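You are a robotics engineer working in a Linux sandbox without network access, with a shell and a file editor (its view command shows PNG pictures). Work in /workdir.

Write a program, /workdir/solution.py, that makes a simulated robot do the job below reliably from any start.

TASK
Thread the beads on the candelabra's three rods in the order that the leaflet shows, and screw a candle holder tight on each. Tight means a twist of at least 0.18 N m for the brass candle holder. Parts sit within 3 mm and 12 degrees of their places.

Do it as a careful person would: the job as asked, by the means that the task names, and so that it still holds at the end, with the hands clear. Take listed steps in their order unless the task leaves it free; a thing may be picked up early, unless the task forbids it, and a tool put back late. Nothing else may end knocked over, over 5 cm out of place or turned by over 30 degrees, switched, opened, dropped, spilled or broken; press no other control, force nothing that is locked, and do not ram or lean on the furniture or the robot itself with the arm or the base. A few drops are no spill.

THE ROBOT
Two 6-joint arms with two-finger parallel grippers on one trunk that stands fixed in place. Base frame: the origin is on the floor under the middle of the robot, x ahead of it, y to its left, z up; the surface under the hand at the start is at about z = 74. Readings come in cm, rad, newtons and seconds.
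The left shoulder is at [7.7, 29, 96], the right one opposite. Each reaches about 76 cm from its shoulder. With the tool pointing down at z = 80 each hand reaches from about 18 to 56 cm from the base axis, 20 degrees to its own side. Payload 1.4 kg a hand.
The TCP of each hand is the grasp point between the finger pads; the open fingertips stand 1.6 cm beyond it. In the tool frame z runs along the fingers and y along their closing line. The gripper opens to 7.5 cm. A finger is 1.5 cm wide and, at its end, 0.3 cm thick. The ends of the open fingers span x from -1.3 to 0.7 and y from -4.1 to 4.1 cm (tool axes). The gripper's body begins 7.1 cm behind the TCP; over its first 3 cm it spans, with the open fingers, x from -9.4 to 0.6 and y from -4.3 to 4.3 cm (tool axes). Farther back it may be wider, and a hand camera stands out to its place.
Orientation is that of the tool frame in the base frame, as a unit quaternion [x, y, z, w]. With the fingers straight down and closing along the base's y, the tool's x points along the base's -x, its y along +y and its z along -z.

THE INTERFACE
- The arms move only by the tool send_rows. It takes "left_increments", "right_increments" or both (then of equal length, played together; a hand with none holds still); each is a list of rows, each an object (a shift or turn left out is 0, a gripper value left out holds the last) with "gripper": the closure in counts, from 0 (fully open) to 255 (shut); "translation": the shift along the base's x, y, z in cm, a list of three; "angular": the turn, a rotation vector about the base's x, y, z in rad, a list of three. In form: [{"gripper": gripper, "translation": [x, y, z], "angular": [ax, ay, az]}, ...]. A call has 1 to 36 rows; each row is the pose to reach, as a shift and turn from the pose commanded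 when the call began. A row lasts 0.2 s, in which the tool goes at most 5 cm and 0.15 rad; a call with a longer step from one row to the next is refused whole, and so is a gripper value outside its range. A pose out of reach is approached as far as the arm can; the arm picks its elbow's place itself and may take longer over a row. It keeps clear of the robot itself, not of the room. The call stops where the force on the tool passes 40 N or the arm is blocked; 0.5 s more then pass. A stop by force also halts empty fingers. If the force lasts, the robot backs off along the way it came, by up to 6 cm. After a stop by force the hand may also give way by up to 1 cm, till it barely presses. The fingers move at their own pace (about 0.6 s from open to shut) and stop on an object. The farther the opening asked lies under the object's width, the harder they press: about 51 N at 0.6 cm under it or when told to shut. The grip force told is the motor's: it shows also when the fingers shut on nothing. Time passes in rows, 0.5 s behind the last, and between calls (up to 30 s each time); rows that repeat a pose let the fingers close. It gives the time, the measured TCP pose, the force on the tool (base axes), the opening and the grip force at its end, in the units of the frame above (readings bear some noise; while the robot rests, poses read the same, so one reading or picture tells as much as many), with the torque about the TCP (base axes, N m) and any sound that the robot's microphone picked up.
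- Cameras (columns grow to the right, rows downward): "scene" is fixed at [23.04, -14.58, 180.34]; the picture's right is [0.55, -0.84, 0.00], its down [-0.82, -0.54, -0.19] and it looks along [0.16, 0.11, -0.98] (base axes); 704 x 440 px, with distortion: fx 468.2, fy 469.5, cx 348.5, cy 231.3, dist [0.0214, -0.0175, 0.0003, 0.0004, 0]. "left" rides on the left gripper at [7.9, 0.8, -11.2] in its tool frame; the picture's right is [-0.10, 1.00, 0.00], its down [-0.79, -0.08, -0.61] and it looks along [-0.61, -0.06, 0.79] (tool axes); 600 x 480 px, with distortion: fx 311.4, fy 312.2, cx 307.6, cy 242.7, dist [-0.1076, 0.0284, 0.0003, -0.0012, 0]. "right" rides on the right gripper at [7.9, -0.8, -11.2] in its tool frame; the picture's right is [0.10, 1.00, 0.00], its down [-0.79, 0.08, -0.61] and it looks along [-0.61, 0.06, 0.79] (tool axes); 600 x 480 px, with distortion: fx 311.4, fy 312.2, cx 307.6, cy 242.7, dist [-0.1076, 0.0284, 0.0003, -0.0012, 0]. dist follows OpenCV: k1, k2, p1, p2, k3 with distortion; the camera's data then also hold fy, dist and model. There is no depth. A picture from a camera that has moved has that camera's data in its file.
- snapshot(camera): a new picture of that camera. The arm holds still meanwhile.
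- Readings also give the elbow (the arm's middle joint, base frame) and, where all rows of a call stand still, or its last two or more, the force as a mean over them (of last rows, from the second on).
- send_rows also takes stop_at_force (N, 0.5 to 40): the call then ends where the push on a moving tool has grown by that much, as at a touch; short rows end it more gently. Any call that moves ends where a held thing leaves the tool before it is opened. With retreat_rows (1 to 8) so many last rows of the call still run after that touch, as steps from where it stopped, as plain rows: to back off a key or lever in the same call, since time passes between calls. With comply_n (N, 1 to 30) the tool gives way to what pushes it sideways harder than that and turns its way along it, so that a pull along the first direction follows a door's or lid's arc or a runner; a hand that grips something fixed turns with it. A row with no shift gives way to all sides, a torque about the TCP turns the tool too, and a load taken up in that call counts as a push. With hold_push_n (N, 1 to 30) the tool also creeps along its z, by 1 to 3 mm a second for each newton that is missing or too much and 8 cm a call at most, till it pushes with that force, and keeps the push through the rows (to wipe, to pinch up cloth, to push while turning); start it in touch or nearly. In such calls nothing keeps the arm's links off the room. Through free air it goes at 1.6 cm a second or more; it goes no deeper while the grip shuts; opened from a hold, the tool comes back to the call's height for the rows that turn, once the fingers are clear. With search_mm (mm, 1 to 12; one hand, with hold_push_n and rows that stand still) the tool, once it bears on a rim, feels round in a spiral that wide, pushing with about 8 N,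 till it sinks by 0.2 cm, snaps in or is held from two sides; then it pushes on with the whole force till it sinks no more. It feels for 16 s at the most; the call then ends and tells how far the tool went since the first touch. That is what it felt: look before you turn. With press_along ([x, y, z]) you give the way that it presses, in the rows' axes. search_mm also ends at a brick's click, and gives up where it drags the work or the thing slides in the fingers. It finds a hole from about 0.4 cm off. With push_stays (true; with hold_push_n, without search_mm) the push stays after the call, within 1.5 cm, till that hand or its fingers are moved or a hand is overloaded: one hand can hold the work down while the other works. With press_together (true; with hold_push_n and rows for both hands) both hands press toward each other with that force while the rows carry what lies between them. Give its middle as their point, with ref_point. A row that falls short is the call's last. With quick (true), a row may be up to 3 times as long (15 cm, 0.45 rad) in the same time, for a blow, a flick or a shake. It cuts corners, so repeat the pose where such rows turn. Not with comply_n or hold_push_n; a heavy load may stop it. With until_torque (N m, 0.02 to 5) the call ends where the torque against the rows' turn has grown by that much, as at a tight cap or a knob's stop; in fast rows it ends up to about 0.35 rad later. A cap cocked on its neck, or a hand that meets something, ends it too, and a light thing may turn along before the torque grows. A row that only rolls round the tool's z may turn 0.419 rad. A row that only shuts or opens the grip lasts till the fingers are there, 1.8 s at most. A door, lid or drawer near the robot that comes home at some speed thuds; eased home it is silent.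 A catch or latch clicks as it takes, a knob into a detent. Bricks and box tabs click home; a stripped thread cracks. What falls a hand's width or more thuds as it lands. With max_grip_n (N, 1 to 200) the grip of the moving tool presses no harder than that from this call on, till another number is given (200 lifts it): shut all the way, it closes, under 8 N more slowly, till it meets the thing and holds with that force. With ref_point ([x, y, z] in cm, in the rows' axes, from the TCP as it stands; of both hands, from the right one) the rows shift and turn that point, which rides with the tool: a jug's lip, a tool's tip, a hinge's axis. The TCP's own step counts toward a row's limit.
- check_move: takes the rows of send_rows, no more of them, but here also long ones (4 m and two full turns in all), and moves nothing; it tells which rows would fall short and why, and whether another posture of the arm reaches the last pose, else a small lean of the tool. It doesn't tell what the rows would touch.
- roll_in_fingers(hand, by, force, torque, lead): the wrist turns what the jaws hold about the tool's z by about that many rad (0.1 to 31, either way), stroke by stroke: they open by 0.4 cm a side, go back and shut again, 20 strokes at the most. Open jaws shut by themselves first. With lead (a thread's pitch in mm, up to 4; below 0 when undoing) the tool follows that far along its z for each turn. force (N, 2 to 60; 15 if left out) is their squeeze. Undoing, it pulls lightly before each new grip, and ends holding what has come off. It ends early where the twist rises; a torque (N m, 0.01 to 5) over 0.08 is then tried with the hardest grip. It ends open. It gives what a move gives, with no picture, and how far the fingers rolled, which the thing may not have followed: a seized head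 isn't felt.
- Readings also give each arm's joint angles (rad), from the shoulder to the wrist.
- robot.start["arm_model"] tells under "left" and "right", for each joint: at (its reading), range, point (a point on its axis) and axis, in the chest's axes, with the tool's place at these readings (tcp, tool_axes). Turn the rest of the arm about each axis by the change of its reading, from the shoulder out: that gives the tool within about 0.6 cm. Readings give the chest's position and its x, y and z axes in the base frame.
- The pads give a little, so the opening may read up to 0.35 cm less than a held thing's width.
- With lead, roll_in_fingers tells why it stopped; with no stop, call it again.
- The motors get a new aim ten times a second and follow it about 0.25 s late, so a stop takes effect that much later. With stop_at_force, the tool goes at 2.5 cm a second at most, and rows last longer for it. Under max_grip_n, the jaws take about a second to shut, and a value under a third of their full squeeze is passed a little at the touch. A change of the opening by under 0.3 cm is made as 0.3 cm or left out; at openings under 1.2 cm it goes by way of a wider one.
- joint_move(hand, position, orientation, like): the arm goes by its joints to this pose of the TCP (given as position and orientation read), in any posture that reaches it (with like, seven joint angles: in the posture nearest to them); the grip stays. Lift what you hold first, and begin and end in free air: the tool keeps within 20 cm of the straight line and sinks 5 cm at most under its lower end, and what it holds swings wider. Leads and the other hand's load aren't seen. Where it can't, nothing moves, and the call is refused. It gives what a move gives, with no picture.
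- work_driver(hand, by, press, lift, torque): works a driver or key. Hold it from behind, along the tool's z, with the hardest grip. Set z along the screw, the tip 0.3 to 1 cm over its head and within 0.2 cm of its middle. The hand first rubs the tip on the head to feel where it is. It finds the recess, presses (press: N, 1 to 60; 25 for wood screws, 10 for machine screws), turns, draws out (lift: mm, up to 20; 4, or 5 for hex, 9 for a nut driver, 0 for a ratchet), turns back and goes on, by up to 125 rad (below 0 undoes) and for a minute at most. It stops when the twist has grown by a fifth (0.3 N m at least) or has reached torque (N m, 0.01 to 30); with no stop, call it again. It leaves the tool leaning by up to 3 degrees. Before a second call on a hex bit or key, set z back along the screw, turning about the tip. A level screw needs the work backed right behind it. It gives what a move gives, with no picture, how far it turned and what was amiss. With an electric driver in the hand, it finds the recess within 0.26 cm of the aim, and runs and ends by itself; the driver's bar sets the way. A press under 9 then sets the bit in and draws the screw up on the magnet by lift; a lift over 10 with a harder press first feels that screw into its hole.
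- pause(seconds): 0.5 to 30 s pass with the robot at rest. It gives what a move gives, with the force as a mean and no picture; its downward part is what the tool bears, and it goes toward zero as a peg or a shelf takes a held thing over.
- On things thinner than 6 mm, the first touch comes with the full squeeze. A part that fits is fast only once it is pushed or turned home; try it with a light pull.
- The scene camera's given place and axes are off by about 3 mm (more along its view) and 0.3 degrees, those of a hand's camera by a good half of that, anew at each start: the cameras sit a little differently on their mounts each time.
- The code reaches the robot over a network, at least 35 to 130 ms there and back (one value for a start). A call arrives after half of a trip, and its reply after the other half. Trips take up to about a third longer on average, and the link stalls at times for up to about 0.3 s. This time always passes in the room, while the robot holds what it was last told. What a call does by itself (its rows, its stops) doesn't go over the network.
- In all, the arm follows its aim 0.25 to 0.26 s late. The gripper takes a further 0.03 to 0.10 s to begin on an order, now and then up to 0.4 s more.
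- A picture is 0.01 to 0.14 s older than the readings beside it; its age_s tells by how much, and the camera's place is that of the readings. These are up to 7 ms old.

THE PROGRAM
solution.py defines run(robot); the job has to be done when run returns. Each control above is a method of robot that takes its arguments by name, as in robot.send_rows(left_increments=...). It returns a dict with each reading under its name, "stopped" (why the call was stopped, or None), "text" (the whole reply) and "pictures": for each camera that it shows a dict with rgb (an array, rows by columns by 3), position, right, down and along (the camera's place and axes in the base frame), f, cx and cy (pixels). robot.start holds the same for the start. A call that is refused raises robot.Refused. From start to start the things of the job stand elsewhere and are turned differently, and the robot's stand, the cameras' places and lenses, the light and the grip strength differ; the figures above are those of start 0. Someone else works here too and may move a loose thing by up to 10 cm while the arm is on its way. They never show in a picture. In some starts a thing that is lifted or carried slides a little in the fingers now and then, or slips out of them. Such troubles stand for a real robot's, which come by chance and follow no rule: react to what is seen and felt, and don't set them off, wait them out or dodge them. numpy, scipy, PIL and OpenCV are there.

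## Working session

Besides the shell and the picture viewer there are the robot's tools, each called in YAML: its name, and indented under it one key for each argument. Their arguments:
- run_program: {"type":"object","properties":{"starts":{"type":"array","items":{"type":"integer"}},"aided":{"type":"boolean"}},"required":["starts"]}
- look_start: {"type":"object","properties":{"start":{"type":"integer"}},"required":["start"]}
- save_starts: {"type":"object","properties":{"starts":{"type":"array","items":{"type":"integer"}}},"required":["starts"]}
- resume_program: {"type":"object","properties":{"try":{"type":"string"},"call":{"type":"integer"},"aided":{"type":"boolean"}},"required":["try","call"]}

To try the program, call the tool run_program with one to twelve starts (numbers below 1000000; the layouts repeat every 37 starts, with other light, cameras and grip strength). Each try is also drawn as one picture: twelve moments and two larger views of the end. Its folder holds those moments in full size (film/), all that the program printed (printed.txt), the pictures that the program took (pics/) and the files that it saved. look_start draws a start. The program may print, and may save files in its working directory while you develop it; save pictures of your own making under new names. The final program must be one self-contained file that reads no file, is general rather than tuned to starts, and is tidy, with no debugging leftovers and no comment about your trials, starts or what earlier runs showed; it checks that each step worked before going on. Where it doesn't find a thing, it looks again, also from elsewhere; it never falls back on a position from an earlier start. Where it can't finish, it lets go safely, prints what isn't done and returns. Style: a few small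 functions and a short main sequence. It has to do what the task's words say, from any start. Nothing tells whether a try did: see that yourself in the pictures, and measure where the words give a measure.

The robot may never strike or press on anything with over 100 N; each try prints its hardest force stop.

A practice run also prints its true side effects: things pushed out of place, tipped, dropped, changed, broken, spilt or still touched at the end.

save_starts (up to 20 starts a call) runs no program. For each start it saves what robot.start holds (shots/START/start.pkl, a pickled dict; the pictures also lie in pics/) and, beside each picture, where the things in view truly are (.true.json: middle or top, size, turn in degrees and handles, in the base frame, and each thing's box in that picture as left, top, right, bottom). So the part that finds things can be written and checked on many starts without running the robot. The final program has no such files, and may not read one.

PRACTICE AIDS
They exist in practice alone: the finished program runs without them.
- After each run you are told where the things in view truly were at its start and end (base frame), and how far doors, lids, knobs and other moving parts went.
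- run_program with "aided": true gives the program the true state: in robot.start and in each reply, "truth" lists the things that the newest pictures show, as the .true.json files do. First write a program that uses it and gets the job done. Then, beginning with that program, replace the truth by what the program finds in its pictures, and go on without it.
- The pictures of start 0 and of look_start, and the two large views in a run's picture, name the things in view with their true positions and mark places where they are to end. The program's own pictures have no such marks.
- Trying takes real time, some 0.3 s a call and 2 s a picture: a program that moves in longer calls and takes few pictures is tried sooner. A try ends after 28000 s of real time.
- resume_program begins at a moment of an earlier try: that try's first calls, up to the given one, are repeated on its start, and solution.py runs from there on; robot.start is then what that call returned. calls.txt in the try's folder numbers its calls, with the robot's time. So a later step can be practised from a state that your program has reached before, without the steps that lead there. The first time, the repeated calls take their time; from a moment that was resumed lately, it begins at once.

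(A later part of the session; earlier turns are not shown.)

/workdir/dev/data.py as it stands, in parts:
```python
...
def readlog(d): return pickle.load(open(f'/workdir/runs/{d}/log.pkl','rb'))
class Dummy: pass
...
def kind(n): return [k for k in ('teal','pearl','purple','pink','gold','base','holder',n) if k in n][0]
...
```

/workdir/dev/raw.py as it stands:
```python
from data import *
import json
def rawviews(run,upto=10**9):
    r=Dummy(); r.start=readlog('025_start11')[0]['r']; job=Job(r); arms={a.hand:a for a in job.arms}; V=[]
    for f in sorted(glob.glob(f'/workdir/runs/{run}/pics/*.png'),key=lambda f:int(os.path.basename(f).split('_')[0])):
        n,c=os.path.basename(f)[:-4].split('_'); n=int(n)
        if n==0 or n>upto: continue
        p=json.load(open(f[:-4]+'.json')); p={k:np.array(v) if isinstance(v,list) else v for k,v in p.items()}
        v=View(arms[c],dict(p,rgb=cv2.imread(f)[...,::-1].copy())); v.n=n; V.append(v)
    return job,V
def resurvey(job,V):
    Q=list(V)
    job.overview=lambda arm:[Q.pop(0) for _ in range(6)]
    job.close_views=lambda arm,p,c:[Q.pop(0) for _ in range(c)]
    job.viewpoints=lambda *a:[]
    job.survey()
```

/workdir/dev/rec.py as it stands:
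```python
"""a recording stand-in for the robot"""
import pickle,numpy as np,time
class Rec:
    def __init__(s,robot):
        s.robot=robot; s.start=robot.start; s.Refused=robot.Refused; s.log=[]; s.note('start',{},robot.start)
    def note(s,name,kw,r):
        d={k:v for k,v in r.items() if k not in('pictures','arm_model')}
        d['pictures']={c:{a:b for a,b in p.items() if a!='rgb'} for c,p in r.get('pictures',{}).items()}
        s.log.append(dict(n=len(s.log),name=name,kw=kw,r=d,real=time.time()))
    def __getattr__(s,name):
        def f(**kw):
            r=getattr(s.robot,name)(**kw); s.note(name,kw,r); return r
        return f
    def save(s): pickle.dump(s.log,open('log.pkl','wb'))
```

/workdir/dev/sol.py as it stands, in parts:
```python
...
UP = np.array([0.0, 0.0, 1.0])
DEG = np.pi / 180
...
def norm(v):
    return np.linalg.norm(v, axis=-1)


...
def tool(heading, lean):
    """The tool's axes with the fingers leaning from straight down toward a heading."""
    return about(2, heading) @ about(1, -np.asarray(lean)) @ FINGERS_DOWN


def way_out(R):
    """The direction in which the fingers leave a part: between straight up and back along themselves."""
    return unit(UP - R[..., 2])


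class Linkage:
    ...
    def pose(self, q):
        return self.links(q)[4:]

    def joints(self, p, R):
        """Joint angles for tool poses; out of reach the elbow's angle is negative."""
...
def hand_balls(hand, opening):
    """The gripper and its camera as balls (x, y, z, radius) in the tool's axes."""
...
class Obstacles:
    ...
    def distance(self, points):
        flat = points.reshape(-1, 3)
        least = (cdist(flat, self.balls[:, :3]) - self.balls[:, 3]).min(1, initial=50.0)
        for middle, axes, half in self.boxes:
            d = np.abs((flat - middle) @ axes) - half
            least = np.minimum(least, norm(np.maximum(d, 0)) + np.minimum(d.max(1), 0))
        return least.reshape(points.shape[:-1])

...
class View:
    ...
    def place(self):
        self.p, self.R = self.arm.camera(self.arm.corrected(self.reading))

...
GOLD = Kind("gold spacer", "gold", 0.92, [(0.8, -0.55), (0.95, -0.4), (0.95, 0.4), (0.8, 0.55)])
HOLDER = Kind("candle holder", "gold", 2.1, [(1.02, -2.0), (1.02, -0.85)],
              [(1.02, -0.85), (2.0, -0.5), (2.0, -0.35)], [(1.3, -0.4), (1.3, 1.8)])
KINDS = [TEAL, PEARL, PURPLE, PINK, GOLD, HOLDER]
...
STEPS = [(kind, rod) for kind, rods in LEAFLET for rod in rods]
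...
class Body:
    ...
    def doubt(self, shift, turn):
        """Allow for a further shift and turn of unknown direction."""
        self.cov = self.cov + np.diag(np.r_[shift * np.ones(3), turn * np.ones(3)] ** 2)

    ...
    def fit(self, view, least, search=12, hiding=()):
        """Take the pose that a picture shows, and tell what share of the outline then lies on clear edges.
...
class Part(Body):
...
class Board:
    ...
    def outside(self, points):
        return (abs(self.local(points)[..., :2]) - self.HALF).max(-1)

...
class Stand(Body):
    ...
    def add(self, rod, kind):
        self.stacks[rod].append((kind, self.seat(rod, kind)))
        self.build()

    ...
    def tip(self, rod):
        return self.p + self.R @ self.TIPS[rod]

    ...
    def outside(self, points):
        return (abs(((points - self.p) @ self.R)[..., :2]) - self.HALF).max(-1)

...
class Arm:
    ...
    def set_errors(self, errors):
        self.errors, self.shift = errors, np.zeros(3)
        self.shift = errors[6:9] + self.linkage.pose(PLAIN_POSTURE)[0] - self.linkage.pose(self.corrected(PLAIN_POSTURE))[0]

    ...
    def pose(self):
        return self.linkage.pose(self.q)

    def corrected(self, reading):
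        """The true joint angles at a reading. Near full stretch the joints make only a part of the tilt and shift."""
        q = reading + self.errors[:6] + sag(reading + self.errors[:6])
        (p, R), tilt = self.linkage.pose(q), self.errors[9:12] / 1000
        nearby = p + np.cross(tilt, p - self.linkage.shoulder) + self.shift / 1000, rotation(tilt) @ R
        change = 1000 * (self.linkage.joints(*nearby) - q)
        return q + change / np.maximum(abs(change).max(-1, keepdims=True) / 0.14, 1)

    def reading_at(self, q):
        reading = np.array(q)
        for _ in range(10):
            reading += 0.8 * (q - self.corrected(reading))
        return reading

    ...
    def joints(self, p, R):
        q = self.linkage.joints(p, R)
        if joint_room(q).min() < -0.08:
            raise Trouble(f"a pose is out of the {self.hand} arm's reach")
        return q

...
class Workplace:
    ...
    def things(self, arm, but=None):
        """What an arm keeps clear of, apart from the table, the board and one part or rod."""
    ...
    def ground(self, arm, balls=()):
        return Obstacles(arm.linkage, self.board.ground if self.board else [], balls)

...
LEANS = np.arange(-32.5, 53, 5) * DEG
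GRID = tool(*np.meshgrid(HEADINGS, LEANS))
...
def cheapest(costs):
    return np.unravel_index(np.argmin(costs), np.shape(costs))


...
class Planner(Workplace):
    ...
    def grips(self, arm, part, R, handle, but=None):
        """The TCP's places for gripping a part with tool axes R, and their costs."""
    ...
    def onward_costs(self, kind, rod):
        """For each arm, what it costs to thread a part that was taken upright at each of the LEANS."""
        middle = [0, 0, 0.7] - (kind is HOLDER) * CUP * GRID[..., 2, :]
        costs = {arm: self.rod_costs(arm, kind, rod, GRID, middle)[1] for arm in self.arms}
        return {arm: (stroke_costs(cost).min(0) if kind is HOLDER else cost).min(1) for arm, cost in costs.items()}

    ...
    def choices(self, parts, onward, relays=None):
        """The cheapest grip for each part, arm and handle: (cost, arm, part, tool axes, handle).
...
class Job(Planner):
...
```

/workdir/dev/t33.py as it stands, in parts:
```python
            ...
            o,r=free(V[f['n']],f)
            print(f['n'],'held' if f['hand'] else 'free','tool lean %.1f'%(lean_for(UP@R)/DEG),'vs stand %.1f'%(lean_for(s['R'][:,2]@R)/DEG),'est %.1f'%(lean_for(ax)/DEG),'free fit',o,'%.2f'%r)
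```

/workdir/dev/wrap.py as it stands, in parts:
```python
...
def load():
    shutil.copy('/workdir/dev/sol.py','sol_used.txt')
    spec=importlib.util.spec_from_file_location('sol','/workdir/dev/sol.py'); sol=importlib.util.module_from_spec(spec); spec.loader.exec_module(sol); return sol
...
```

View /workdir/pics/z203.png

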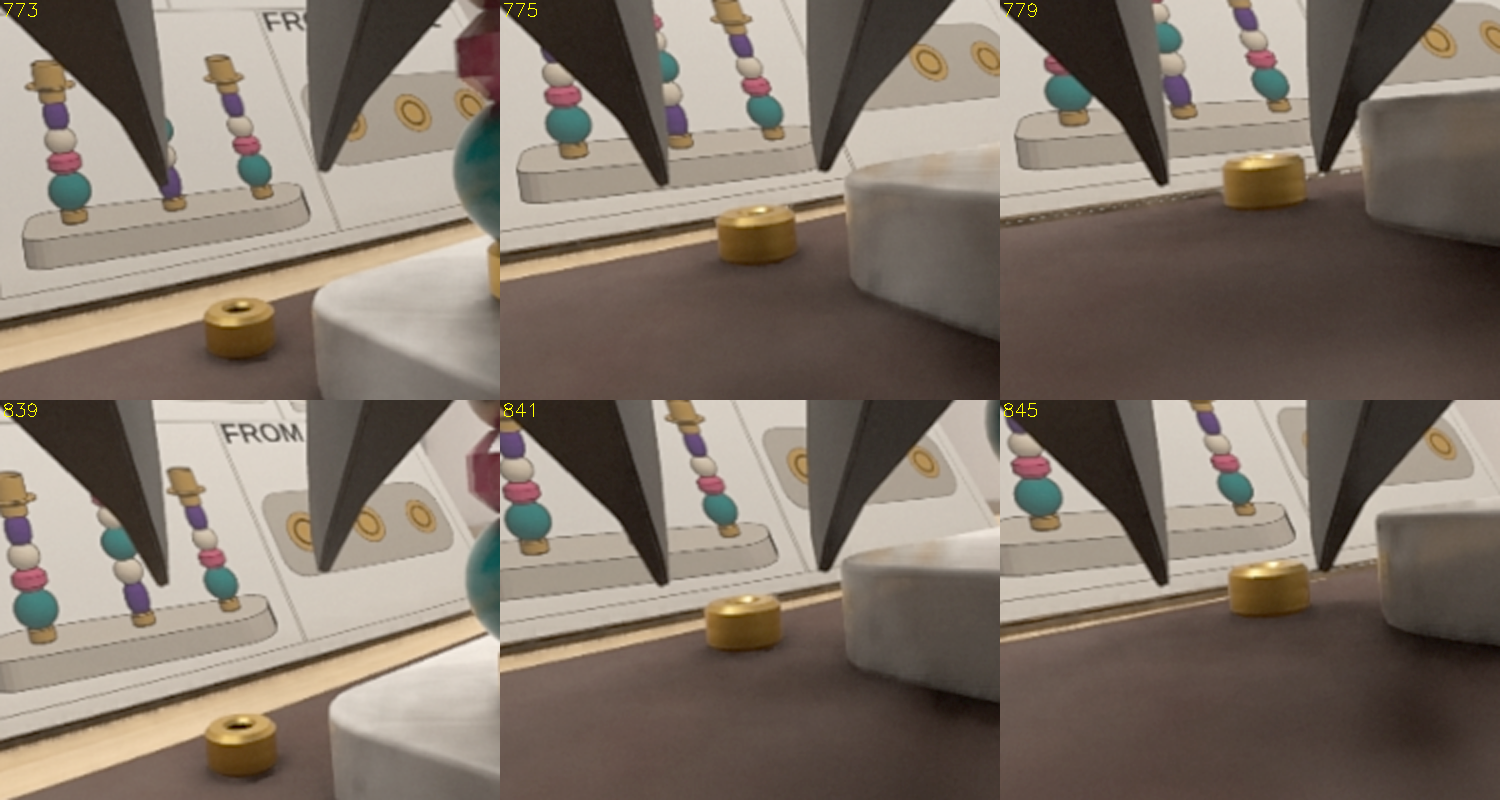

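```bash
cd /workdir/dev && cat > t42.py <<'E'
from raw import *
job,V=rawviews('034_start203',850)
resurvey(job,V)
pickle.dump(([a.errors for a in job.arms],[a.wood for a in job.arms],job.board,job.stand.p,job.stand.R,[(KINDS.index(p.kind),p.p,p.axis) for p in job.parts]),open('w203.pkl','wb'))
arm=job.arms[0]; print(arm.errors)
part=min(job.parts,key=lambda p:norm(p.p[:2]-(70,3))); print(part.p,[job.stand.tip(i) for i in range(3)])
for v in V:
    if v.n in (773,775,779,839,841,845):
        v.place(); q=arm.corrected(v.reading); p,R=arm.linkage.pose(q)
        if v.n in (773,839): part.cov=np.zeros((6,6))
        d={773:.4,775:.2,779:.15,839:.4,841:.2,845:.15}[v.n]
        part.doubt(d*np.array([1,1,.25]),.002); s=part.fit(v,0.4,int(45*d))
        free=copy.copy(part); free.doubt(1,0.002); free.fit(v,.4,6)
        print(v.n,'read',v.reading,'q',q,'p',p,'fit %.2f'%s,part.p,'in tool',(part.p-p)@R,'free',(free.p-p)@R,'lean %.1f'%(np.arccos(-R[2,2])/DEG))
E
python3 t42.py
```

```text
[ 0.004  0.012  0.008 -0.037  0.    -0.012 -0.074  0.066 -0.014 -0.002 -0.025  0.002 -0.023  0.106  0.003]
[70.074  3.396 75.65 ] [array([63.022,  1.65 , 88.6  ]), array([61.5, -6. , 91.8]), array([ 59.978, -13.65 ,  88.6  ])]
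773 read [-0.333  1.202  0.604  0.229 -0.258 -0.188] q [-0.333  1.163  0.686  0.166 -0.25  -0.201] p [67.44   5.295 81.205] fit 0.96 [70.144  3.628 75.537] in tool [2.542 0.308 5.972] free [2.489 0.304 6.157] lean 52.2
775 read [-0.335  1.371  0.384  0.268 -0.257 -0.187] q [-0.335  1.314  0.505  0.185 -0.248 -0.199] p [69.014  4.672 78.325] fit 0.91 [69.98   3.647 75.563] in tool [ 1.358 -0.242  2.777] free [ 1.397 -0.235  2.682] lean 52.8
779 read [-0.339  1.461  0.265  0.282 -0.256 -0.183] q [-0.338  1.391  0.419  0.182 -0.248 -0.196] p [69.587  4.179 76.774] fit 0.75 [69.83   3.415 75.511] in tool [ 0.622 -0.466  1.279] free [ 0.684 -0.474  1.41 ] lean 53.5
839 read [-0.308  1.25   0.489  0.321 -0.375 -0.293] q [-0.308  1.202  0.588  0.249 -0.366 -0.305] p [67.747  5.421 81.628] fit 0.94 [70.097  3.594 75.574] in tool [3.015 0.315 6.027] free [3.035 0.314 5.941] lean 52.6
841 read [-0.307  1.404  0.316  0.342 -0.385 -0.293] q [-0.307  1.335  0.461  0.246 -0.376 -0.306] p [68.594  5.061 78.118] fit 0.82 [70.018  3.685 75.547] in tool [0.841 0.039 3.134] free [0.873 0.039 3.069] lean 52.6
845 read [-0.316  1.534  0.076  0.44  -0.374 -0.291] q [-0.313  1.48   0.23   0.338 -0.37  -0.303] p [69.34   4.455 76.376] fit 0.51 [69.905  3.657 75.708] in tool [-0.062 -0.162  1.171] free [-0.083 -0.427  1.177] lean 52.2
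```

```bash
cd /workdir/dev && cat > t43.py <<'E'
from data import *
r=Dummy(); r.start=readlog('025_start11')[0]['r']; w=Job(r)
E,W,w.board,w.stand.p,w.stand.R,P=pickle.load(open('w203.pkl','rb'))
for a,e in zip(w.arms,E): a.set_errors(e)
w.parts=[Part(KINDS[k],p,a) for k,p,a in P]
arm=w.arms[0]; print('shift',arm.shift)
def show(tag):
    for part in w.parts:
        if part.kind is GOLD:
          for arm in w.arms:
            p,c=w.grips(arm,part,GRID,0); i=cheapest(c)
            if c[i]<np.inf:
                q=arm.linkage.joints(p[i],GRID[i]); print(tag,arm.hand,part.p,'out %.1f'%w.stand.outside(part.p),'cost %.2f'%c[i],'q',q,'read',arm.reading_at(q),'pad',(part.p-p[i])@GRID[i])
show('bare')
for rod in range(3):
    on=w.onward_costs(GOLD,rod); print(rod,{a.hand:on[a].round(1) for a in w.arms})
    for c in w.choices([p for p in w.parts if p.kind is GOLD],on): print('  %.1f'%c[0],c[1].hand,c[2].p)
for k,rod in STEPS[:-4]: w.stand.add(rod,k)
show('full')
E
python3 t43.py; cat wrap.py; ls src; cat build.py ed.py
```

```text
shift [-0.619 -0.116  0.083]
bare left [44.528  5.866 75.65 ] out 14.8 cost 1.73 q [-0.559  0.861  1.203  0.62   0.008  0.035] read [-0.556  0.883  1.159  0.667 -0.005  0.04 ] pad [-0.05  0.    1.25]
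bare right [44.528  5.866 75.65 ] out 14.8 cost 1.98 q [0.749 1.069 0.809 0.718 0.011 0.035] read [ 0.753  1.012  0.898  0.634  0.047 -0.009] pad [-0.05 -0.    1.25]
bare left [ 47.943 -21.927  75.65 ] out 6.8 cost 2.80 q [-0.939  1.227  0.756  0.022  0.225  0.176] read [-0.936  1.24   0.711  0.069  0.208  0.197] pad [ 0.2  -0.    1.25]
bare right [ 47.943 -21.927  75.65 ] out 6.8 cost 1.70 q [ 0.19   0.767  1.379  0.537 -0.013 -0.057] read [ 0.179  0.729  1.437  0.473  0.02  -0.084] pad [-0.05 -0.    1.25]
bare right [ 52.741 -37.205  75.65 ] out 20.8 cost 1.77 q [-0.153  0.929  1.072  0.682  0.005  0.021] read [-0.171  0.891  1.133  0.614  0.034  0.003] pad [-0.05 -0.    1.25]
bare left [70.074  3.396 75.65 ] out 2.4 cost 27.52 q [-0.368  1.373  0.458  0.161 -0.123 -0.095] read [-0.368  1.439  0.316  0.254 -0.132 -0.082] pad [ 0.2  -0.    1.25]
0 {'left': array([inf, inf, inf, inf, inf, inf, inf, inf, inf, inf, inf, inf, inf, inf, inf, 2.3, 1.3, 1.2]), 'right': array([inf, inf, inf, inf, inf, inf, inf, inf, inf, inf, inf, inf, inf, inf, inf, inf, 2. , 1.5])}
  3.6 left [44.528  5.866 75.65 ]
  4.0 right [44.528  5.866 75.65 ]
  4.0 left [ 47.943 -21.927  75.65 ]
  4.2 right [ 47.943 -21.927  75.65 ]
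  inf left [ 52.741 -37.205  75.65 ]
  4.1 right [ 52.741 -37.205  75.65 ]
  25.8 left [70.074  3.396 75.65 ]
  inf right [70.074  3.396 75.65 ]
1 {'left': array([inf, inf, inf, inf, inf, inf, inf, inf, inf, inf, inf, inf, inf, inf, inf, inf, inf, 1.8]), 'right': array([inf, inf, inf, inf, inf, inf, inf, inf, inf, inf, inf, inf, inf, inf, 2.8, 1.2, 1.1, 1.1])}
  4.3 left [44.528  5.866 75.65 ]
  3.3 right [44.528  5.866 75.65 ]
  4.6 left [ 47.943 -21.927  75.65 ]
  3.4 right [ 47.943 -21.927  75.65 ]
  inf left [ 52.741 -37.205  75.65 ]
  3.4 right [ 52.741 -37.205  75.65 ]
  26.3 left [70.074  3.396 75.65 ]
  inf right [70.074  3.396 75.65 ]
2 {'left': array([inf, inf, inf, inf, inf, inf, inf, inf, inf, inf, inf, inf, inf, inf, inf, inf, inf, inf]), 'right': array([inf, inf, inf, inf, inf, inf, inf, inf, inf, inf, inf, inf, 1.7, 1. , 0.9, 0.9, 0.9, 1. ])}
  inf left [44.528  5.866 75.65 ]
  2.9 right [44.528  5.866 75.65 ]
  inf left [ 47.943 -21.927  75.65 ]
  3.0 right [ 47.943 -21.927  75.65 ]
  inf left [ 52.741 -37.205  75.65 ]
  2.9 right [ 52.741 -37.205  75.65 ]
  inf left [70.074  3.396 75.65 ]
  inf right [70.074  3.396 75.65 ]
full left [44.528  5.866 75.65 ] out 14.8 cost 1.73 q [-0.559  0.861  1.203  0.62   0.008  0.035] read [-0.556  0.883  1.159  0.667 -0.005  0.04 ] pad [-0.05  0.    1.25]
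full right [44.528  5.866 75.65 ] out 14.8 cost 1.98 q [0.749 1.069 0.809 0.718 0.011 0.035] read [ 0.753  1.012  0.898  0.634  0.047 -0.009] pad [-0.05 -0.    1.25]
full left [ 47.943 -21.927  75.65 ] out 6.8 cost 2.80 q [-0.939  1.227  0.756  0.022  0.225  0.176] read [-0.936  1.24   0.711  0.069  0.208  0.197] pad [ 0.2  -0.    1.25]
full right [ 47.943 -21.927  75.65 ] out 6.8 cost 1.70 q [ 0.19   0.767  1.379  0.537 -0.013 -0.057] read [ 0.179  0.729  1.437  0.473  0.02  -0.084] pad [-0.05 -0.    1.25]
full right [ 52.741 -37.205  75.65 ] out 20.8 cost 1.77 q [-0.153  0.929  1.072  0.682  0.005  0.021] read [-0.171  0.891  1.133  0.614  0.034  0.003] pad [-0.05 -0.    1.25]
full left [70.074  3.396 75.65 ] out 2.4 cost 28.16 q [-0.343  1.409  0.378  0.222 -0.245 -0.193] read [-0.344  1.476  0.225  0.322 -0.252 -0.181] pad [0.2  0.   1.25]
"""development wrapper: logs what sol.py does"""
import sys,time,pickle,traceback,os,shutil,importlib.util
sys.path.insert(0,'/workdir/dev')
from rec import Rec
import numpy as np
np.set_printoptions(precision=2,suppress=True,linewidth=200)
def instrument(sol,rec):
    S=dict(depth=0,fits=[],job=None,t0=time.time())
    out=open('trace.txt','w')
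    def say(*a):
        print('%4d %s'%(len(rec.log),' '*S['depth']),*a,flush=True,file=out)
        if a[0] in('!! TROUBLE','HEARD') and str(a[1])!=S.get('last'): print(len(rec.log),str(a[1])[:100]); S['last']=str(a[1])
    def short(x):
        if isinstance(x,sol.Arm): return x.hand[0]
        if isinstance(x,sol.Part): return '%s@%s/%d'%(x.kind.name[:4],x.p,x.kind.tilt(x.axis)/sol.DEG)
        if isinstance(x,sol.Kind): return x.name[:4]
        if isinstance(x,np.ndarray) and x.shape==(3,3): return 'h%d/l%d'%(np.arctan2(-x[0,1],x[1,1])/sol.DEG,np.arcsin(-x[2,0])/sol.DEG)
        if isinstance(x,float): return '%.2f'%x
        if isinstance(x,(int,np.integer,bool,np.ndarray)) or x is None: return str(x)
        return '.'
    def trace(cls,name,after=None,quiet=False):
        f=getattr(cls,name,None)
        if f is None: return
        def g(self,*a,**k):
            if isinstance(self,sol.Job): S['job']=self
            if not quiet: say(name,*map(short,a))
            S['depth']+=1
            try: r=f(self,*a,**k)
            except sol.Trouble as t:
                if not getattr(t,'said',0): say('!! TROUBLE',t); t.said=1
                raise
            finally: S['depth']-=1
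            if after: after(self,r,*a,**k)
            return r
        setattr(cls,name,g)
    def stock(j,*a):
        say('stock',[sum(p.kind is k for p in j.parts) for k in sol.KINDS],'stand',j.stand.p,'%.1f'%(sol.bearing(j.stand.R[:,0])/sol.DEG),*[short(p) for p in j.parts if not p.upright])
    def state(j,r,*a):
        if r: rec.save(); pickle.dump(S['fits'],open('fits.pkl','wb')); pickle.dump(snapshot(j),open('state_%04d.pkl'%len(rec.log),'wb')); say('done t=%.0f real=%.0f stand'%(max(a.reply['time_s'] for a in j.arms),time.time()-S['t0']),j.stand.p,'%.1f'%(sol.bearing(j.stand.R[:,0])/sol.DEG))
    def snapshot(j):
        return dict(E=[a.errors for a in j.arms],W=[a.wood for a in j.arms],aim=[a.aim for a in j.arms],board=j.board.__dict__,stand=(j.stand.p,j.stand.R,[[sol.KINDS.index(k) for k,_ in s] for s in j.stand.stacks]),parts=[(sol.KINDS.index(p.kind),p.p,p.axis) for p in j.parts])
    for n in ('pick','put_down','thread','start_holder','recover','back_off','wiggle','let_go'): trace(sol.Job,n,quiet=n=='back_off')
    trace(sol.Job,'advance',lambda j,r,k,rod:state(j,k is sol.HOLDER)); trace(sol.Job,'tighten'); trace(sol.Job,'put_on',lambda j,r,*a:state(j,True),True)
    trace(sol.Job,'survey',lambda j,r,*a:(stock(j),state(j,True))); trace(sol.Job,'inspect',stock)
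    trace(sol.Job,'is_on',lambda j,r,*a:say('is_on',r),True)
    trace(sol.Arm,'feel_down',lambda a,r,p,R,d:say('feel_down %.2f of %.2f, off'%(r,d),(a.pose[0]-p)[:2],'F',a.reply[a.hand+'_ft_force']),True)
    trace(sol.Arm,'grip',lambda a,r,o:o or say('grip %.2f'%a.opening),True)
    trace(sol.Arm,'swing',lambda a,r,*x,**k:k and say('swing',k['until_torque'],r,(a.reply['stopped'] or '')[:18],'turned %.2f'%sol.wrap(sol.bearing(a.pose[1][:,1])-sol.bearing(x[2][:,1])),'real %.0f'%(time.time()-S['t0']),a.reply[a.hand+'_wrist_torque'],a.reply[a.hand+'_ft_force']),True)
    trace(sol.Arm,'swing',lambda a,r,*x,**k:len(x)>4 and x[4]<0 and say('pull',a.pose[0]-x[1],'asked',a.linkage.pose(a.corrected(a.aim))[0]-x[1],a.reply[a.hand+'_ft_force']),True)
    send=sol.Arm.send
    def send2(self,*a,**k):
        try: return send(self,*a,**k)
        finally:
            if self.reply.get('heard'): say('HEARD',self.reply['heard'])
    sol.Arm.send=send2
    view=sol.Arm.view
    def view2(self):
        v=view(self); v.n=len(rec.log)-1; v.truth=rec.log[-1]['r'].get('truth'); return v
    sol.Arm.view=view2
    fit=sol.Body.fit
    draw=sol.Body.draw_to_edges
    def draw2(self,*a): r=draw(self,*a); S['raw'].append(r); return r
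    sol.Body.draw_to_edges=draw2; S['raw']=[]
    def fit2(self,v,least,search=12,hiding=()):
        p0,R0=self.p.copy(),self.R.copy(); S['raw']=[]; r=fit(self,v,least,search,hiding)
        if 1:
            name=self.kind.name[:4] if isinstance(self,sol.Part) else 'stand'; hand=v.opening==20
            say('fit',name+('*' if hand else ''),'%.2f'%r,np.array(S['raw']) if len(S['raw'])>1 else '',self.p,'moved',self.p-p0,'turn %.1f'%(sol.norm(self.R[:,2]-R0[:,2])/sol.DEG))
            f=self.rim(v,3,hiding)
            if f:
                o,c=sol.nearest_edges(*f[2:]); S['fits'].append(dict(n=v.n,name=name,hand=hand,r=r,p=self.p.copy(),R=self.R.copy(),u=np.float32(v.project(f[0])),good=c*(abs(o)<1)>.5,pose=v.arm.pose,arm=v.arm.hand))
        return r
    sol.Body.fit=fit2
    return S
def load():
    shutil.copy('/workdir/dev/sol.py','sol_used.txt')
    spec=importlib.util.spec_from_file_location('sol','/workdir/dev/sol.py'); sol=importlib.util.module_from_spec(spec); spec.loader.exec_module(sol); return sol
def restore(sol,job,f):
    d=pickle.load(open(f,'rb'))
    for a,e,w,aim in zip(job.arms,d['E'],d['W'],d['aim']): a.set_errors(e); a.wood=w; a.aim=aim
    job.calibrated=True; job.board=sol.Board.__new__(sol.Board); job.board.__dict__=d['board']
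    job.stand.p,job.stand.R,st=d['stand']
    for rod,s in enumerate(st):
        for k in s: job.stand.add(rod,sol.KINDS[k])
    job.parts=[sol.Part(sol.KINDS[k],p,a) for k,p,a in d['parts']]
def shorten(sol):
    tw=sol.Job.twist; ti=sol.Job.tighten
    def twist(j,arm,pivot,p,R,angles,push,torque):
        j.n+=1
        if j.n==1: return tw(j,arm,pivot,p,R,angles,push,torque)
        return True,0.01
    def tighten(j,rod): j.n=0; return ti(j,rod)
    sol.Job.twist=twist; sol.Job.tighten=tighten; sol.Stand.screwed_down=lambda s,r:None
def go(robot,main=None,short=False):
    sol=load(); rec=Rec(robot)
    if short: shorten(sol)
    S=instrument(sol,rec)
    try: main(sol,rec) if main else sol.run(rec)
    except Exception: print(traceback.format_exc()[-700:])
    finally: print('stacks',[len(x) for x in S['job'].stand.stacks],'real %.0f'%(time.time()-S['t0']),'cpu %.0f'%time.process_time()); rec.save(); pickle.dump(S['fits'],open('fits.pkl','wb'))
def restore_at(sol,job,run,n):
    """state after call n of a run, with the part that is held"""
    import glob
    d='/workdir/runs/'+run; f=max(f for f in glob.glob(d+'/state_*') if int(f[-8:-4])<=n+1); restore(sol,job,f)
    L=pickle.load(open(d+'/log.pkl','rb')); F=[x for x in pickle.load(open(d+'/fits.pkl','rb')) if x['n']<=n+1]
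    for a in job.arms:
        p,R=a.linkage.pose(a.aim)
        for e in L[int(f[-8:-4]):n+1]:
            rows=e['kw'].get(a.hand+'_increments')
            if rows: p,R=p+rows[-1]['translation'],sol.rotation(rows[-1]['angular'])@R
        a.aim=a.linkage.joints(p,R)
    h=[x for x in F if x['hand']][-1]; s=[x for x in F if x['name']=='stand'][-1]
    arm=next(a for a in job.arms if a.hand==h['arm']); kind=next(k for k in sol.KINDS if k.name[:4]==h['name'])
    arm.held=sol.Part(kind,h['p'],h['R'][:,2]); job.stand.p,job.stand.R=s['p'],s['R']
    return arm
def which(robot,cases):
    for c in cases:
        L=pickle.load(open('/workdir/runs/%s/log.pkl'%c[0],'rb')); r=L[c[1]]['r']
        if all(np.allclose(r[k],robot.start[k],atol=.25) for k in('left_position','right_position')) and abs(r['time_s']-robot.start['time_s'])<15: return c
def drop_on_marble(sol,rec):
    sh=sol.Job.start_holder; done=[]
    def start_holder(j,arm,rod,R,stroke):
        if rod==1 and not done and j.stand.p[0]<47:
            done.append(1); side=-np.sign(j.stand.R[:,0]@sol.ahead(R))
            p=j.stand.p+j.stand.R@[side*3.0,3.9*np.sign(j.stand.R[:,1]@(arm.linkage.shoulder-j.stand.p)),2.7]
            j.parts.append(sol.Part(sol.HOLDER,p,sol.UP)); c=j.grips(arm,j.parts[-1],sol.GRID,sol.CUP)[1]; j.parts.pop()
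            c=c+30*abs(sol.LEANS[:,None]-sol.lean_for(arm.held.axis)+.35); R=sol.GRID[sol.cheapest(c)]; p=p-R@arm.held.p
            j.travel(arm,arm.joints(p+5*sol.way_out(R),R)); arm.settle(p,R); j.release(arm); arm.grip(6); arm.withdraw(); print('test drop')
            raise sol.Trouble('test drop')
        return sh(j,arm,rod,R,stroke)
    sol.Job.start_holder=start_holder; sol.run(rec)
a_core.py
b_view.py
c_parts.py
d_fit.py
d_scene.py
e_arm.py
f_world.py
g_plan.py
h_job.py
z_main.py
import glob,os
def build(out='/workdir/dev/sol.py'):
    open(out,'w').write(''.join(open(f).read() for f in sorted(glob.glob('/workdir/dev/src/*.py'))))
if __name__=='__main__': build()
def sub(f,a,b):
    f='/workdir/dev/src/'+f.replace('.py','')+'.py'; s=open(f).read(); assert s.count(a)==1,(f,a,s.count(a)); open(f,'w').write(s.replace(a,b))
def between(f,a,b,new):
    f='/workdir/dev/src/'+f.replace('.py','')+'.py'; s=open(f).read(); assert s.count(a)==1,(f,a,s.count(a)); i=s.index(a); j=s.index(b,i) if b else len(s); open(f,'w').write(s[:i]+new+s[j:])
```

```bash
cd /workdir/dev && cat > t44.py <<'E'
from data import *
r=Dummy(); r.start=readlog('025_start11')[0]['r']; w=Job(r)
E,W,w.board,w.stand.p,w.stand.R,P=pickle.load(open('w203.pkl','rb'))
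for a,e in zip(w.arms,E): a.set_errors(e)
w.parts=[Part(KINDS[k],p,a) for k,p,a in P]
arm=w.arms[0]
part=min(w.parts,key=lambda p:norm(p.p[:2]-(70,3)))
print([(p.kind.name[:4],p.p[:2].round(1)) for p in w.parts if norm(p.p-part.p)<25])
balls=hand_balls('left',3.5)
def show():
  for li in (-3,-2,-1):
    for h in np.arange(-45,-10,7.5):
        R=tool(h*DEG,LEANS[li]); p,c=w.grips(arm,part,R,0)
        out=[]
        for d in (0,2,5):
            q=arm.linkage.joints(p+d*way_out(R),R); ce,ra=arm.linkage.balls(q,balls); ce=ce[0]
            t=w.things(arm,part).distance(ce)-ra; g=(w.ground(arm).distance(ce)-ra)[64:]
            out.append('e%.2f t%.2f(%d) g%.2f'%(q[2],t.min(),t.argmin(),g.min()))
        print('%.1f'%(LEANS[li]/DEG),h,'cost %.1f'%c,(part.p-p)@R,*out)
show()
for k,rod in STEPS[:-4]: w.stand.add(rod,k)
w.parts=[p for p in w.parts if p.kind is HOLDER or p is part]
show(); print(len(balls))
E
python3 t44.py; ls ../runs | grep -E "start(18|55|92|129|166)$"
```

```text
[('purp', array([55.2,  9.3])), ('cand', array([ 51.9, -10.7])), ('cand', array([54.6,  4. ])), ('teal', array([57.7, 17.3])), ('cand', array([51.9, -2.5])), ('pear', array([65.5, 11.2])), ('gold', array([70.1,  3.4]))]
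42.5 -45.0 cost inf [-0.35 -0.    0.4 ] e-0.26 t-1.17(3) g2.06 e-0.21 t-0.85(0) g3.84 e-0.15 t0.90(69) g6.56
42.5 -37.5 cost inf [-0.35  0.    0.4 ] e-0.21 t-1.19(3) g2.08 e-0.16 t-0.79(0) g3.87 e-0.10 t0.67(74) g6.64
42.5 -30.0 cost inf [-0.35 -0.    0.4 ] e-0.19 t-1.19(3) g2.09 e-0.13 t-0.46(9) g3.90 e-0.06 t0.25(74) g6.69
42.5 -22.5 cost inf [-0.35 -0.    0.4 ] e-0.18 t-1.16(3) g2.09 e-0.12 t-0.62(1) g3.90 e-0.05 t-0.36(79) g6.70
42.5 -15.0 cost inf [-0.35  0.    0.4 ] e-0.19 t-1.02(3) g2.09 e-0.13 t-0.82(79) g3.89 e-0.06 t-1.01(79) g6.69
47.5 -45.0 cost inf [-0.35  0.    0.4 ] e-0.13 t-1.11(3) g0.78 e-0.07 t-0.37(2) g2.57 e0.05 t1.65(69) g5.34
47.5 -37.5 cost inf [-0.35 -0.    0.4 ] e-0.08 t-0.98(4) g0.78 e-0.02 t-0.17(2) g2.59 e0.35 t0.98(74) g5.34
47.5 -30.0 cost inf [-0.35 -0.    0.4 ] e-0.05 t-1.01(4) g0.78 e0.17 t0.16(3) g2.60 e0.44 t0.36(74) g5.34
47.5 -22.5 cost inf [-0.35  0.    0.4 ] e-0.04 t-1.64(101) g0.77 e0.22 t-0.35(84) g2.60 e0.47 t-0.34(79) g5.34
47.5 -15.0 cost inf [-0.35 -0.    0.4 ] e-0.05 t-1.51(101) g0.78 e0.17 t-1.11(84) g2.60 e0.44 t-1.12(79) g5.34
52.5 -45.0 cost inf [-0.35  0.    0.4 ] e-0.01 t-0.61(5) g-0.58 e0.33 t-0.66(101) g1.20 e0.53 t0.89(101) g3.90
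52.5 -37.5 cost 28.2 [0.2  0.   1.25] e0.38 t-0.27(4) g0.37 e0.53 t0.38(1) g2.16 e0.68 t1.42(74) g4.85
52.5 -30.0 cost 27.5 [ 0.2  -0.    1.25] e0.46 t-0.27(4) g0.37 e0.59 t0.38(74) g2.16 e0.73 t0.56(74) g4.85
52.5 -22.5 cost inf [0.2  0.   1.25] e0.48 t-1.91(101) g0.37 e0.61 t-0.38(79) g2.16 e0.75 t-0.30(74) g4.85
52.5 -15.0 cost inf [0.2  0.   1.25] e0.46 t-1.69(101) g0.37 e0.59 t-0.99(79) g2.16 e0.73 t-1.05(74) g4.85
42.5 -45.0 cost inf [-0.35 -0.    0.4 ] e-0.26 t-1.17(3) g2.06 e-0.21 t-0.85(0) g3.84 e-0.15 t0.54(23) g6.56
42.5 -37.5 cost inf [-0.35  0.    0.4 ] e-0.21 t-1.19(3) g2.08 e-0.16 t-0.79(0) g3.87 e-0.10 t0.20(74) g6.64
42.5 -30.0 cost inf [-0.35 -0.    0.4 ] e-0.19 t-1.19(3) g2.09 e-0.13 t-0.71(74) g3.90 e-0.06 t-0.61(79) g6.69
42.5 -22.5 cost inf [-0.35 -0.    0.4 ] e-0.18 t-1.26(79) g2.09 e-0.12 t-1.15(79) g3.90 e-0.05 t-1.28(79) g6.70
42.5 -15.0 cost inf [-0.35  0.    0.4 ] e-0.19 t-1.57(79) g2.09 e-0.13 t-1.56(79) g3.89 e-0.06 t-1.80(79) g6.69
47.5 -45.0 cost inf [-0.35  0.    0.4 ] e-0.13 t-1.11(3) g0.78 e-0.07 t-0.37(2) g2.57 e0.05 t0.99(74) g5.34
47.5 -37.5 cost inf [-0.35 -0.    0.4 ] e-0.08 t-0.98(4) g0.78 e-0.02 t-0.17(2) g2.59 e0.35 t0.28(79) g5.34
47.5 -30.0 cost inf [-0.35 -0.    0.4 ] e-0.05 t-1.01(4) g0.78 e0.17 t-0.42(79) g2.60 e0.44 t-0.57(79) g5.34
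47.5 -22.5 cost inf [-0.35  0.    0.4 ] e-0.04 t-1.11(84) g0.77 e0.22 t-1.17(84) g2.60 e0.47 t-1.40(79) g5.34
47.5 -15.0 cost inf [-0.35 -0.    0.4 ] e-0.05 t-1.48(84) g0.78 e0.17 t-1.76(84) g2.60 e0.44 t-2.07(79) g5.34
52.5 -45.0 cost inf [-0.35  0.    0.4 ] e-0.01 t-0.61(5) g-0.58 e0.33 t-0.10(2) g1.20 e0.53 t1.18(74) g3.90
52.5 -37.5 cost 28.2 [0.2  0.   1.25] e0.38 t-0.27(4) g0.37 e0.53 t-0.05(74) g2.16 e0.68 t0.91(15) g4.85
52.5 -30.0 cost inf [ 0.2  -0.    1.25] e0.46 t-0.46(79) g0.37 e0.59 t-0.63(74) g2.16 e0.73 t0.08(79) g4.85
52.5 -22.5 cost inf [0.2  0.   1.25] e0.48 t-1.19(84) g0.37 e0.61 t-1.08(79) g2.16 e0.75 t-0.81(79) g4.85
52.5 -15.0 cost inf [0.2  0.   1.25] e0.46 t-1.80(84) g0.37 e0.59 t-1.62(79) g2.16 e0.73 t-1.61(79) g4.85
102
016_start18
017_start18
022_start18
025_start18
028_start129
028_start55
028_start92
033_start55
```

```bash
cd /workdir/runs && for r in 025_start18 028_start129 028_start55 028_start92 033_start55; do echo "== $r"; grep -n -A9 -E "pick l gold@\[(69|70)" $r/trace.txt | cut -c1-130 | grep -v "stand" | head -24; done; cd ../dev; cat >> t42.py <<'E'
v=[v for v in V if v.n==845][0]; p,R=arm.linkage.pose(arm.corrected(v.reading))
for g in ([.6,-.4,1.3],[.6,-.4,2],[1,-.4,1]):
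    f=Part(GOLD,p+R@g,UP); f.doubt(.5,.01); print(f.fit(v,.4,12),(f.p-p)@R,f.p)
E
python3 t42.py | tail -3
```

```text
== 025_start18
367: 712    pick l gold@[69.89  3.26 75.65]/0 h-37/l52 0
368- 714     fit gold 0.82  [69.91  3.37 75.55] moved [ 0.01  0.11 -0.1 ] turn 0.1
369- 716     fit gold 0.76 [0.76 0.75] [69.78  3.56 75.54] moved [-0.12  0.19 -0.  ] turn 0.3
370- 720     fit gold 0.00 [0.29 0.29] [69.78  3.56 75.54] moved [0. 0. 0.] turn 0.0
371- 723     !! TROUBLE the fingers did not get round a gold spacer
372- 723   recover gold 1
373- 724    inspect gold@[69.78  3.56 75.54]/0
375- 730   advance gold 1
376: 730    pick l gold@[69.75  3.58 75.65]/0 h-37/l52 0
377- 732     fit gold 0.69 [0.69 0.69] [69.77  3.4  75.58] moved [ 0.02 -0.18 -0.07] turn 0.1
378- 734     fit gold 0.81  [69.69  3.28 75.59] moved [-0.08 -0.11  0.  ] turn 0.3
379- 738     fit gold 0.79 [0.79 0.79] [69.67  3.13 75.59] moved [-0.02 -0.15  0.  ] turn 0.1
380- 741     !! TROUBLE the fingers did not get round a gold spacer
381- 741   recover gold 1
382- 742    inspect gold@[69.67  3.13 75.59]/0
383- 742     !! TROUBLE saw no parts
384- 742   recover gold 1
385- 742    inspect gold@[69.67  3.13 75.59]/0
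--
391: 794    pick l gold@[70.17  3.29 75.65]/0 h-37/l52 0
392- 796     fit gold 0.79 [0.74 0.84] [69.84  3.38 75.53] moved [-0.33  0.09 -0.12] turn 0.1
393- 798     fit gold 0.83  [69.82  3.33 75.58] moved [-0.02 -0.05  0.05] turn 0.2
394- 802     fit gold 0.77 [0.77 0.81] [69.59  3.29 75.5 ] moved [-0.23 -0.04 -0.08] turn 0.5
395- 805     !! TROUBLE the fingers did not get round a gold spacer
== 028_start129
391: 866    pick l gold@[69.62  3.58 75.65]/0 h-45/l52 0
392- 868     fit gold 0.86  [69.81  3.75 75.49] moved [ 0.19  0.17 -0.16] turn 0.1
393- 870     fit gold 0.91  [69.78  3.78 75.44] moved [-0.02  0.03 -0.05] turn 0.1
394- 874     fit gold 0.55 [0.53 0.6 ] [69.67  3.69 75.46] moved [-0.12 -0.09  0.02] turn 0.1
395- 878     grip 1.77
396- 880     fit gold* 0.72 [0.72 0.74] [ 0.19 -0.03  1.66] moved [-0.21 -0.03  0.28] turn 0.2
397- 880    thread l 1 h-29/l53
398- 882     fit gold* 0.77 [0.77 0.79] [ 0.17 -0.03  1.71] moved [-0.02 -0.03  0.05] turn 0.3
400- 884     fit gold* 0.79 [0.79 0.79] [ 0.15 -0.04  1.77] moved [-0.02 -0.04  0.05] turn 0.4
== 028_start55
409: 783    pick l gold@[69.78  3.42 75.65]/0 h-45/l52 0
410- 785     fit gold 0.88  [69.71  3.78 75.53] moved [-0.07  0.35 -0.12] turn 0.1
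411- 787     fit gold 0.91  [69.67  3.75 75.43] moved [-0.04 -0.03 -0.1 ] turn 0.0
412- 791     fit gold 0.72 [0.63 0.77] [69.34  3.76 75.39] moved [-0.33  0.01 -0.04] turn 0.9
413- 794     !! TROUBLE the fingers did not get round a gold spacer
414- 794   recover gold 1
415- 795    inspect gold@[69.34  3.76 75.39]/0
417- 803   advance gold 1
418: 803    pick l gold@[69.67  3.63 75.65]/0 h-37/l52 0
419- 805     fit gold 0.83  [69.62  3.5  75.55] moved [-0.05 -0.13 -0.1 ] turn 0.1
420- 807     fit gold 0.87  [69.57  3.49 75.54] moved [-0.05 -0.02 -0.01] turn 0.2
421- 811     fit gold 0.91  [69.48  3.55 75.42] moved [-0.09  0.06 -0.12] turn 0.1
422- 814     !! TROUBLE the fingers did not get round a gold spacer
423- 814   recover gold 1
424- 815    inspect gold@[69.48  3.55 75.42]/0
426- 821   advance gold 1
427: 821    pick l gold@[69.6   3.77 75.65]/0 h-37/l52 0
428- 823     fit gold 0.82  [69.52  3.59 75.57] moved [-0.08 -0.18 -0.08] turn 0.1
429- 825     fit gold 0.85  [69.52  3.56 75.57] moved [ 0.01 -0.03 -0.  ] turn 0.1
430- 829     fit gold 0.93  [69.5   3.54 75.43] moved [-0.02 -0.03 -0.14] turn 0.1
431- 832     !! TROUBLE the fingers did not get round a gold spacer
432- 832   recover gold 1
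433- 833    inspect gold@[69.5   3.54 75.43]/0
435- 837   advance gold 1
== 028_start92
393: 794    pick l gold@[69.92  3.38 75.65]/0 h-37/l52 0
394- 796     fit gold 0.94  [69.93  3.5  75.51] moved [ 0.01  0.12 -0.14] turn 0.2
395- 798     fit gold 0.98  [69.73  3.44 75.49] moved [-0.2  -0.06 -0.02] turn 0.2
396- 802     fit gold 0.82  [69.56  3.24 75.58] moved [-0.16 -0.19  0.09] turn 0.2
397- 805     !! TROUBLE the fingers did not get round a gold spacer
398- 805   recover gold 1
399- 806    inspect gold@[69.56  3.24 75.58]/0
401- 810   advance gold 1
402: 810    pick l gold@[69.79  3.5  75.65]/0 h-37/l52 0
403- 812     fit gold 0.92  [69.83  3.4  75.5 ] moved [ 0.04 -0.1  -0.15] turn 0.2
404- 814     fit gold 0.78 [0.78 0.78] [69.69  3.3  75.52] moved [-0.15 -0.09  0.03] turn 0.1
405- 818     fit gold 0.87  [69.57  3.3  75.39] moved [-0.12 -0.   -0.13] turn 0.3
406- 821     !! TROUBLE the fingers did not get round a gold spacer
407- 821   recover gold 1
408- 822    inspect gold@[69.57  3.3  75.39]/0
410- 830   advance gold 1
411: 830    pick l gold@[69.6   3.57 75.65]/0 h-45/l52 0
412- 832     fit gold 0.80 [0.8 0.8] [69.56  3.46 75.58] moved [-0.04 -0.11 -0.07] turn 0.0
413- 834     fit gold 0.87  [69.54  3.44 75.5 ] moved [-0.02 -0.01 -0.08] turn 0.2
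414- 838     fit gold 0.64 [0.54 0.69] [69.34  3.53 75.28] moved [-0.2   0.09 -0.22] turn 0.5
415- 841     !! TROUBLE the fingers did not get round a gold spacer
416- 841   recover gold 1
417- 842    inspect gold@[69.34  3.53 75.28]/0
419- 846   advance gold 1
== 033_start55
401: 780    pick l gold@[69.68  3.42 75.65]/0 h-45/l52 0
402- 782     fit gold 0.93  [69.99  3.41 75.65] moved [ 0.3  -0.01  0.  ] turn 0.0
403- 784     fit gold 0.93  [69.87  3.36 75.58] moved [-0.12 -0.05 -0.07] turn 0.0
404- 788     fit gold 0.62 [0.62 0.61] [69.77  3.24 75.64] moved [-0.1  -0.12  0.06] turn 0.0
405- 792     grip 1.76
406- 794     fit gold* 0.75 [0.75 0.75] [ 0.25 -0.02  1.61] moved [-0.28 -0.02  0.16] turn 0.1
407- 794    thread l 1 h-29/l53
408- 796     fit gold* 0.73 [0.73 0.72] [ 0.23 -0.02  1.66] moved [-0.02 -0.02  0.05] turn 0.2
410- 798     fit gold* 0.73 [0.73 0.74] [ 0.22 -0.02  1.66] moved [-0.01 -0.02 -0.  ] turn 0.0
0.8458333 [ 0.673 -0.588  1.771] [69.618  3.338 74.759]
0.8937473 [ 0.642 -0.594  1.83 ] [69.659  3.287 74.749]
0.875 [ 0.702 -0.582  1.718] [69.58   3.384 74.77 ]
```

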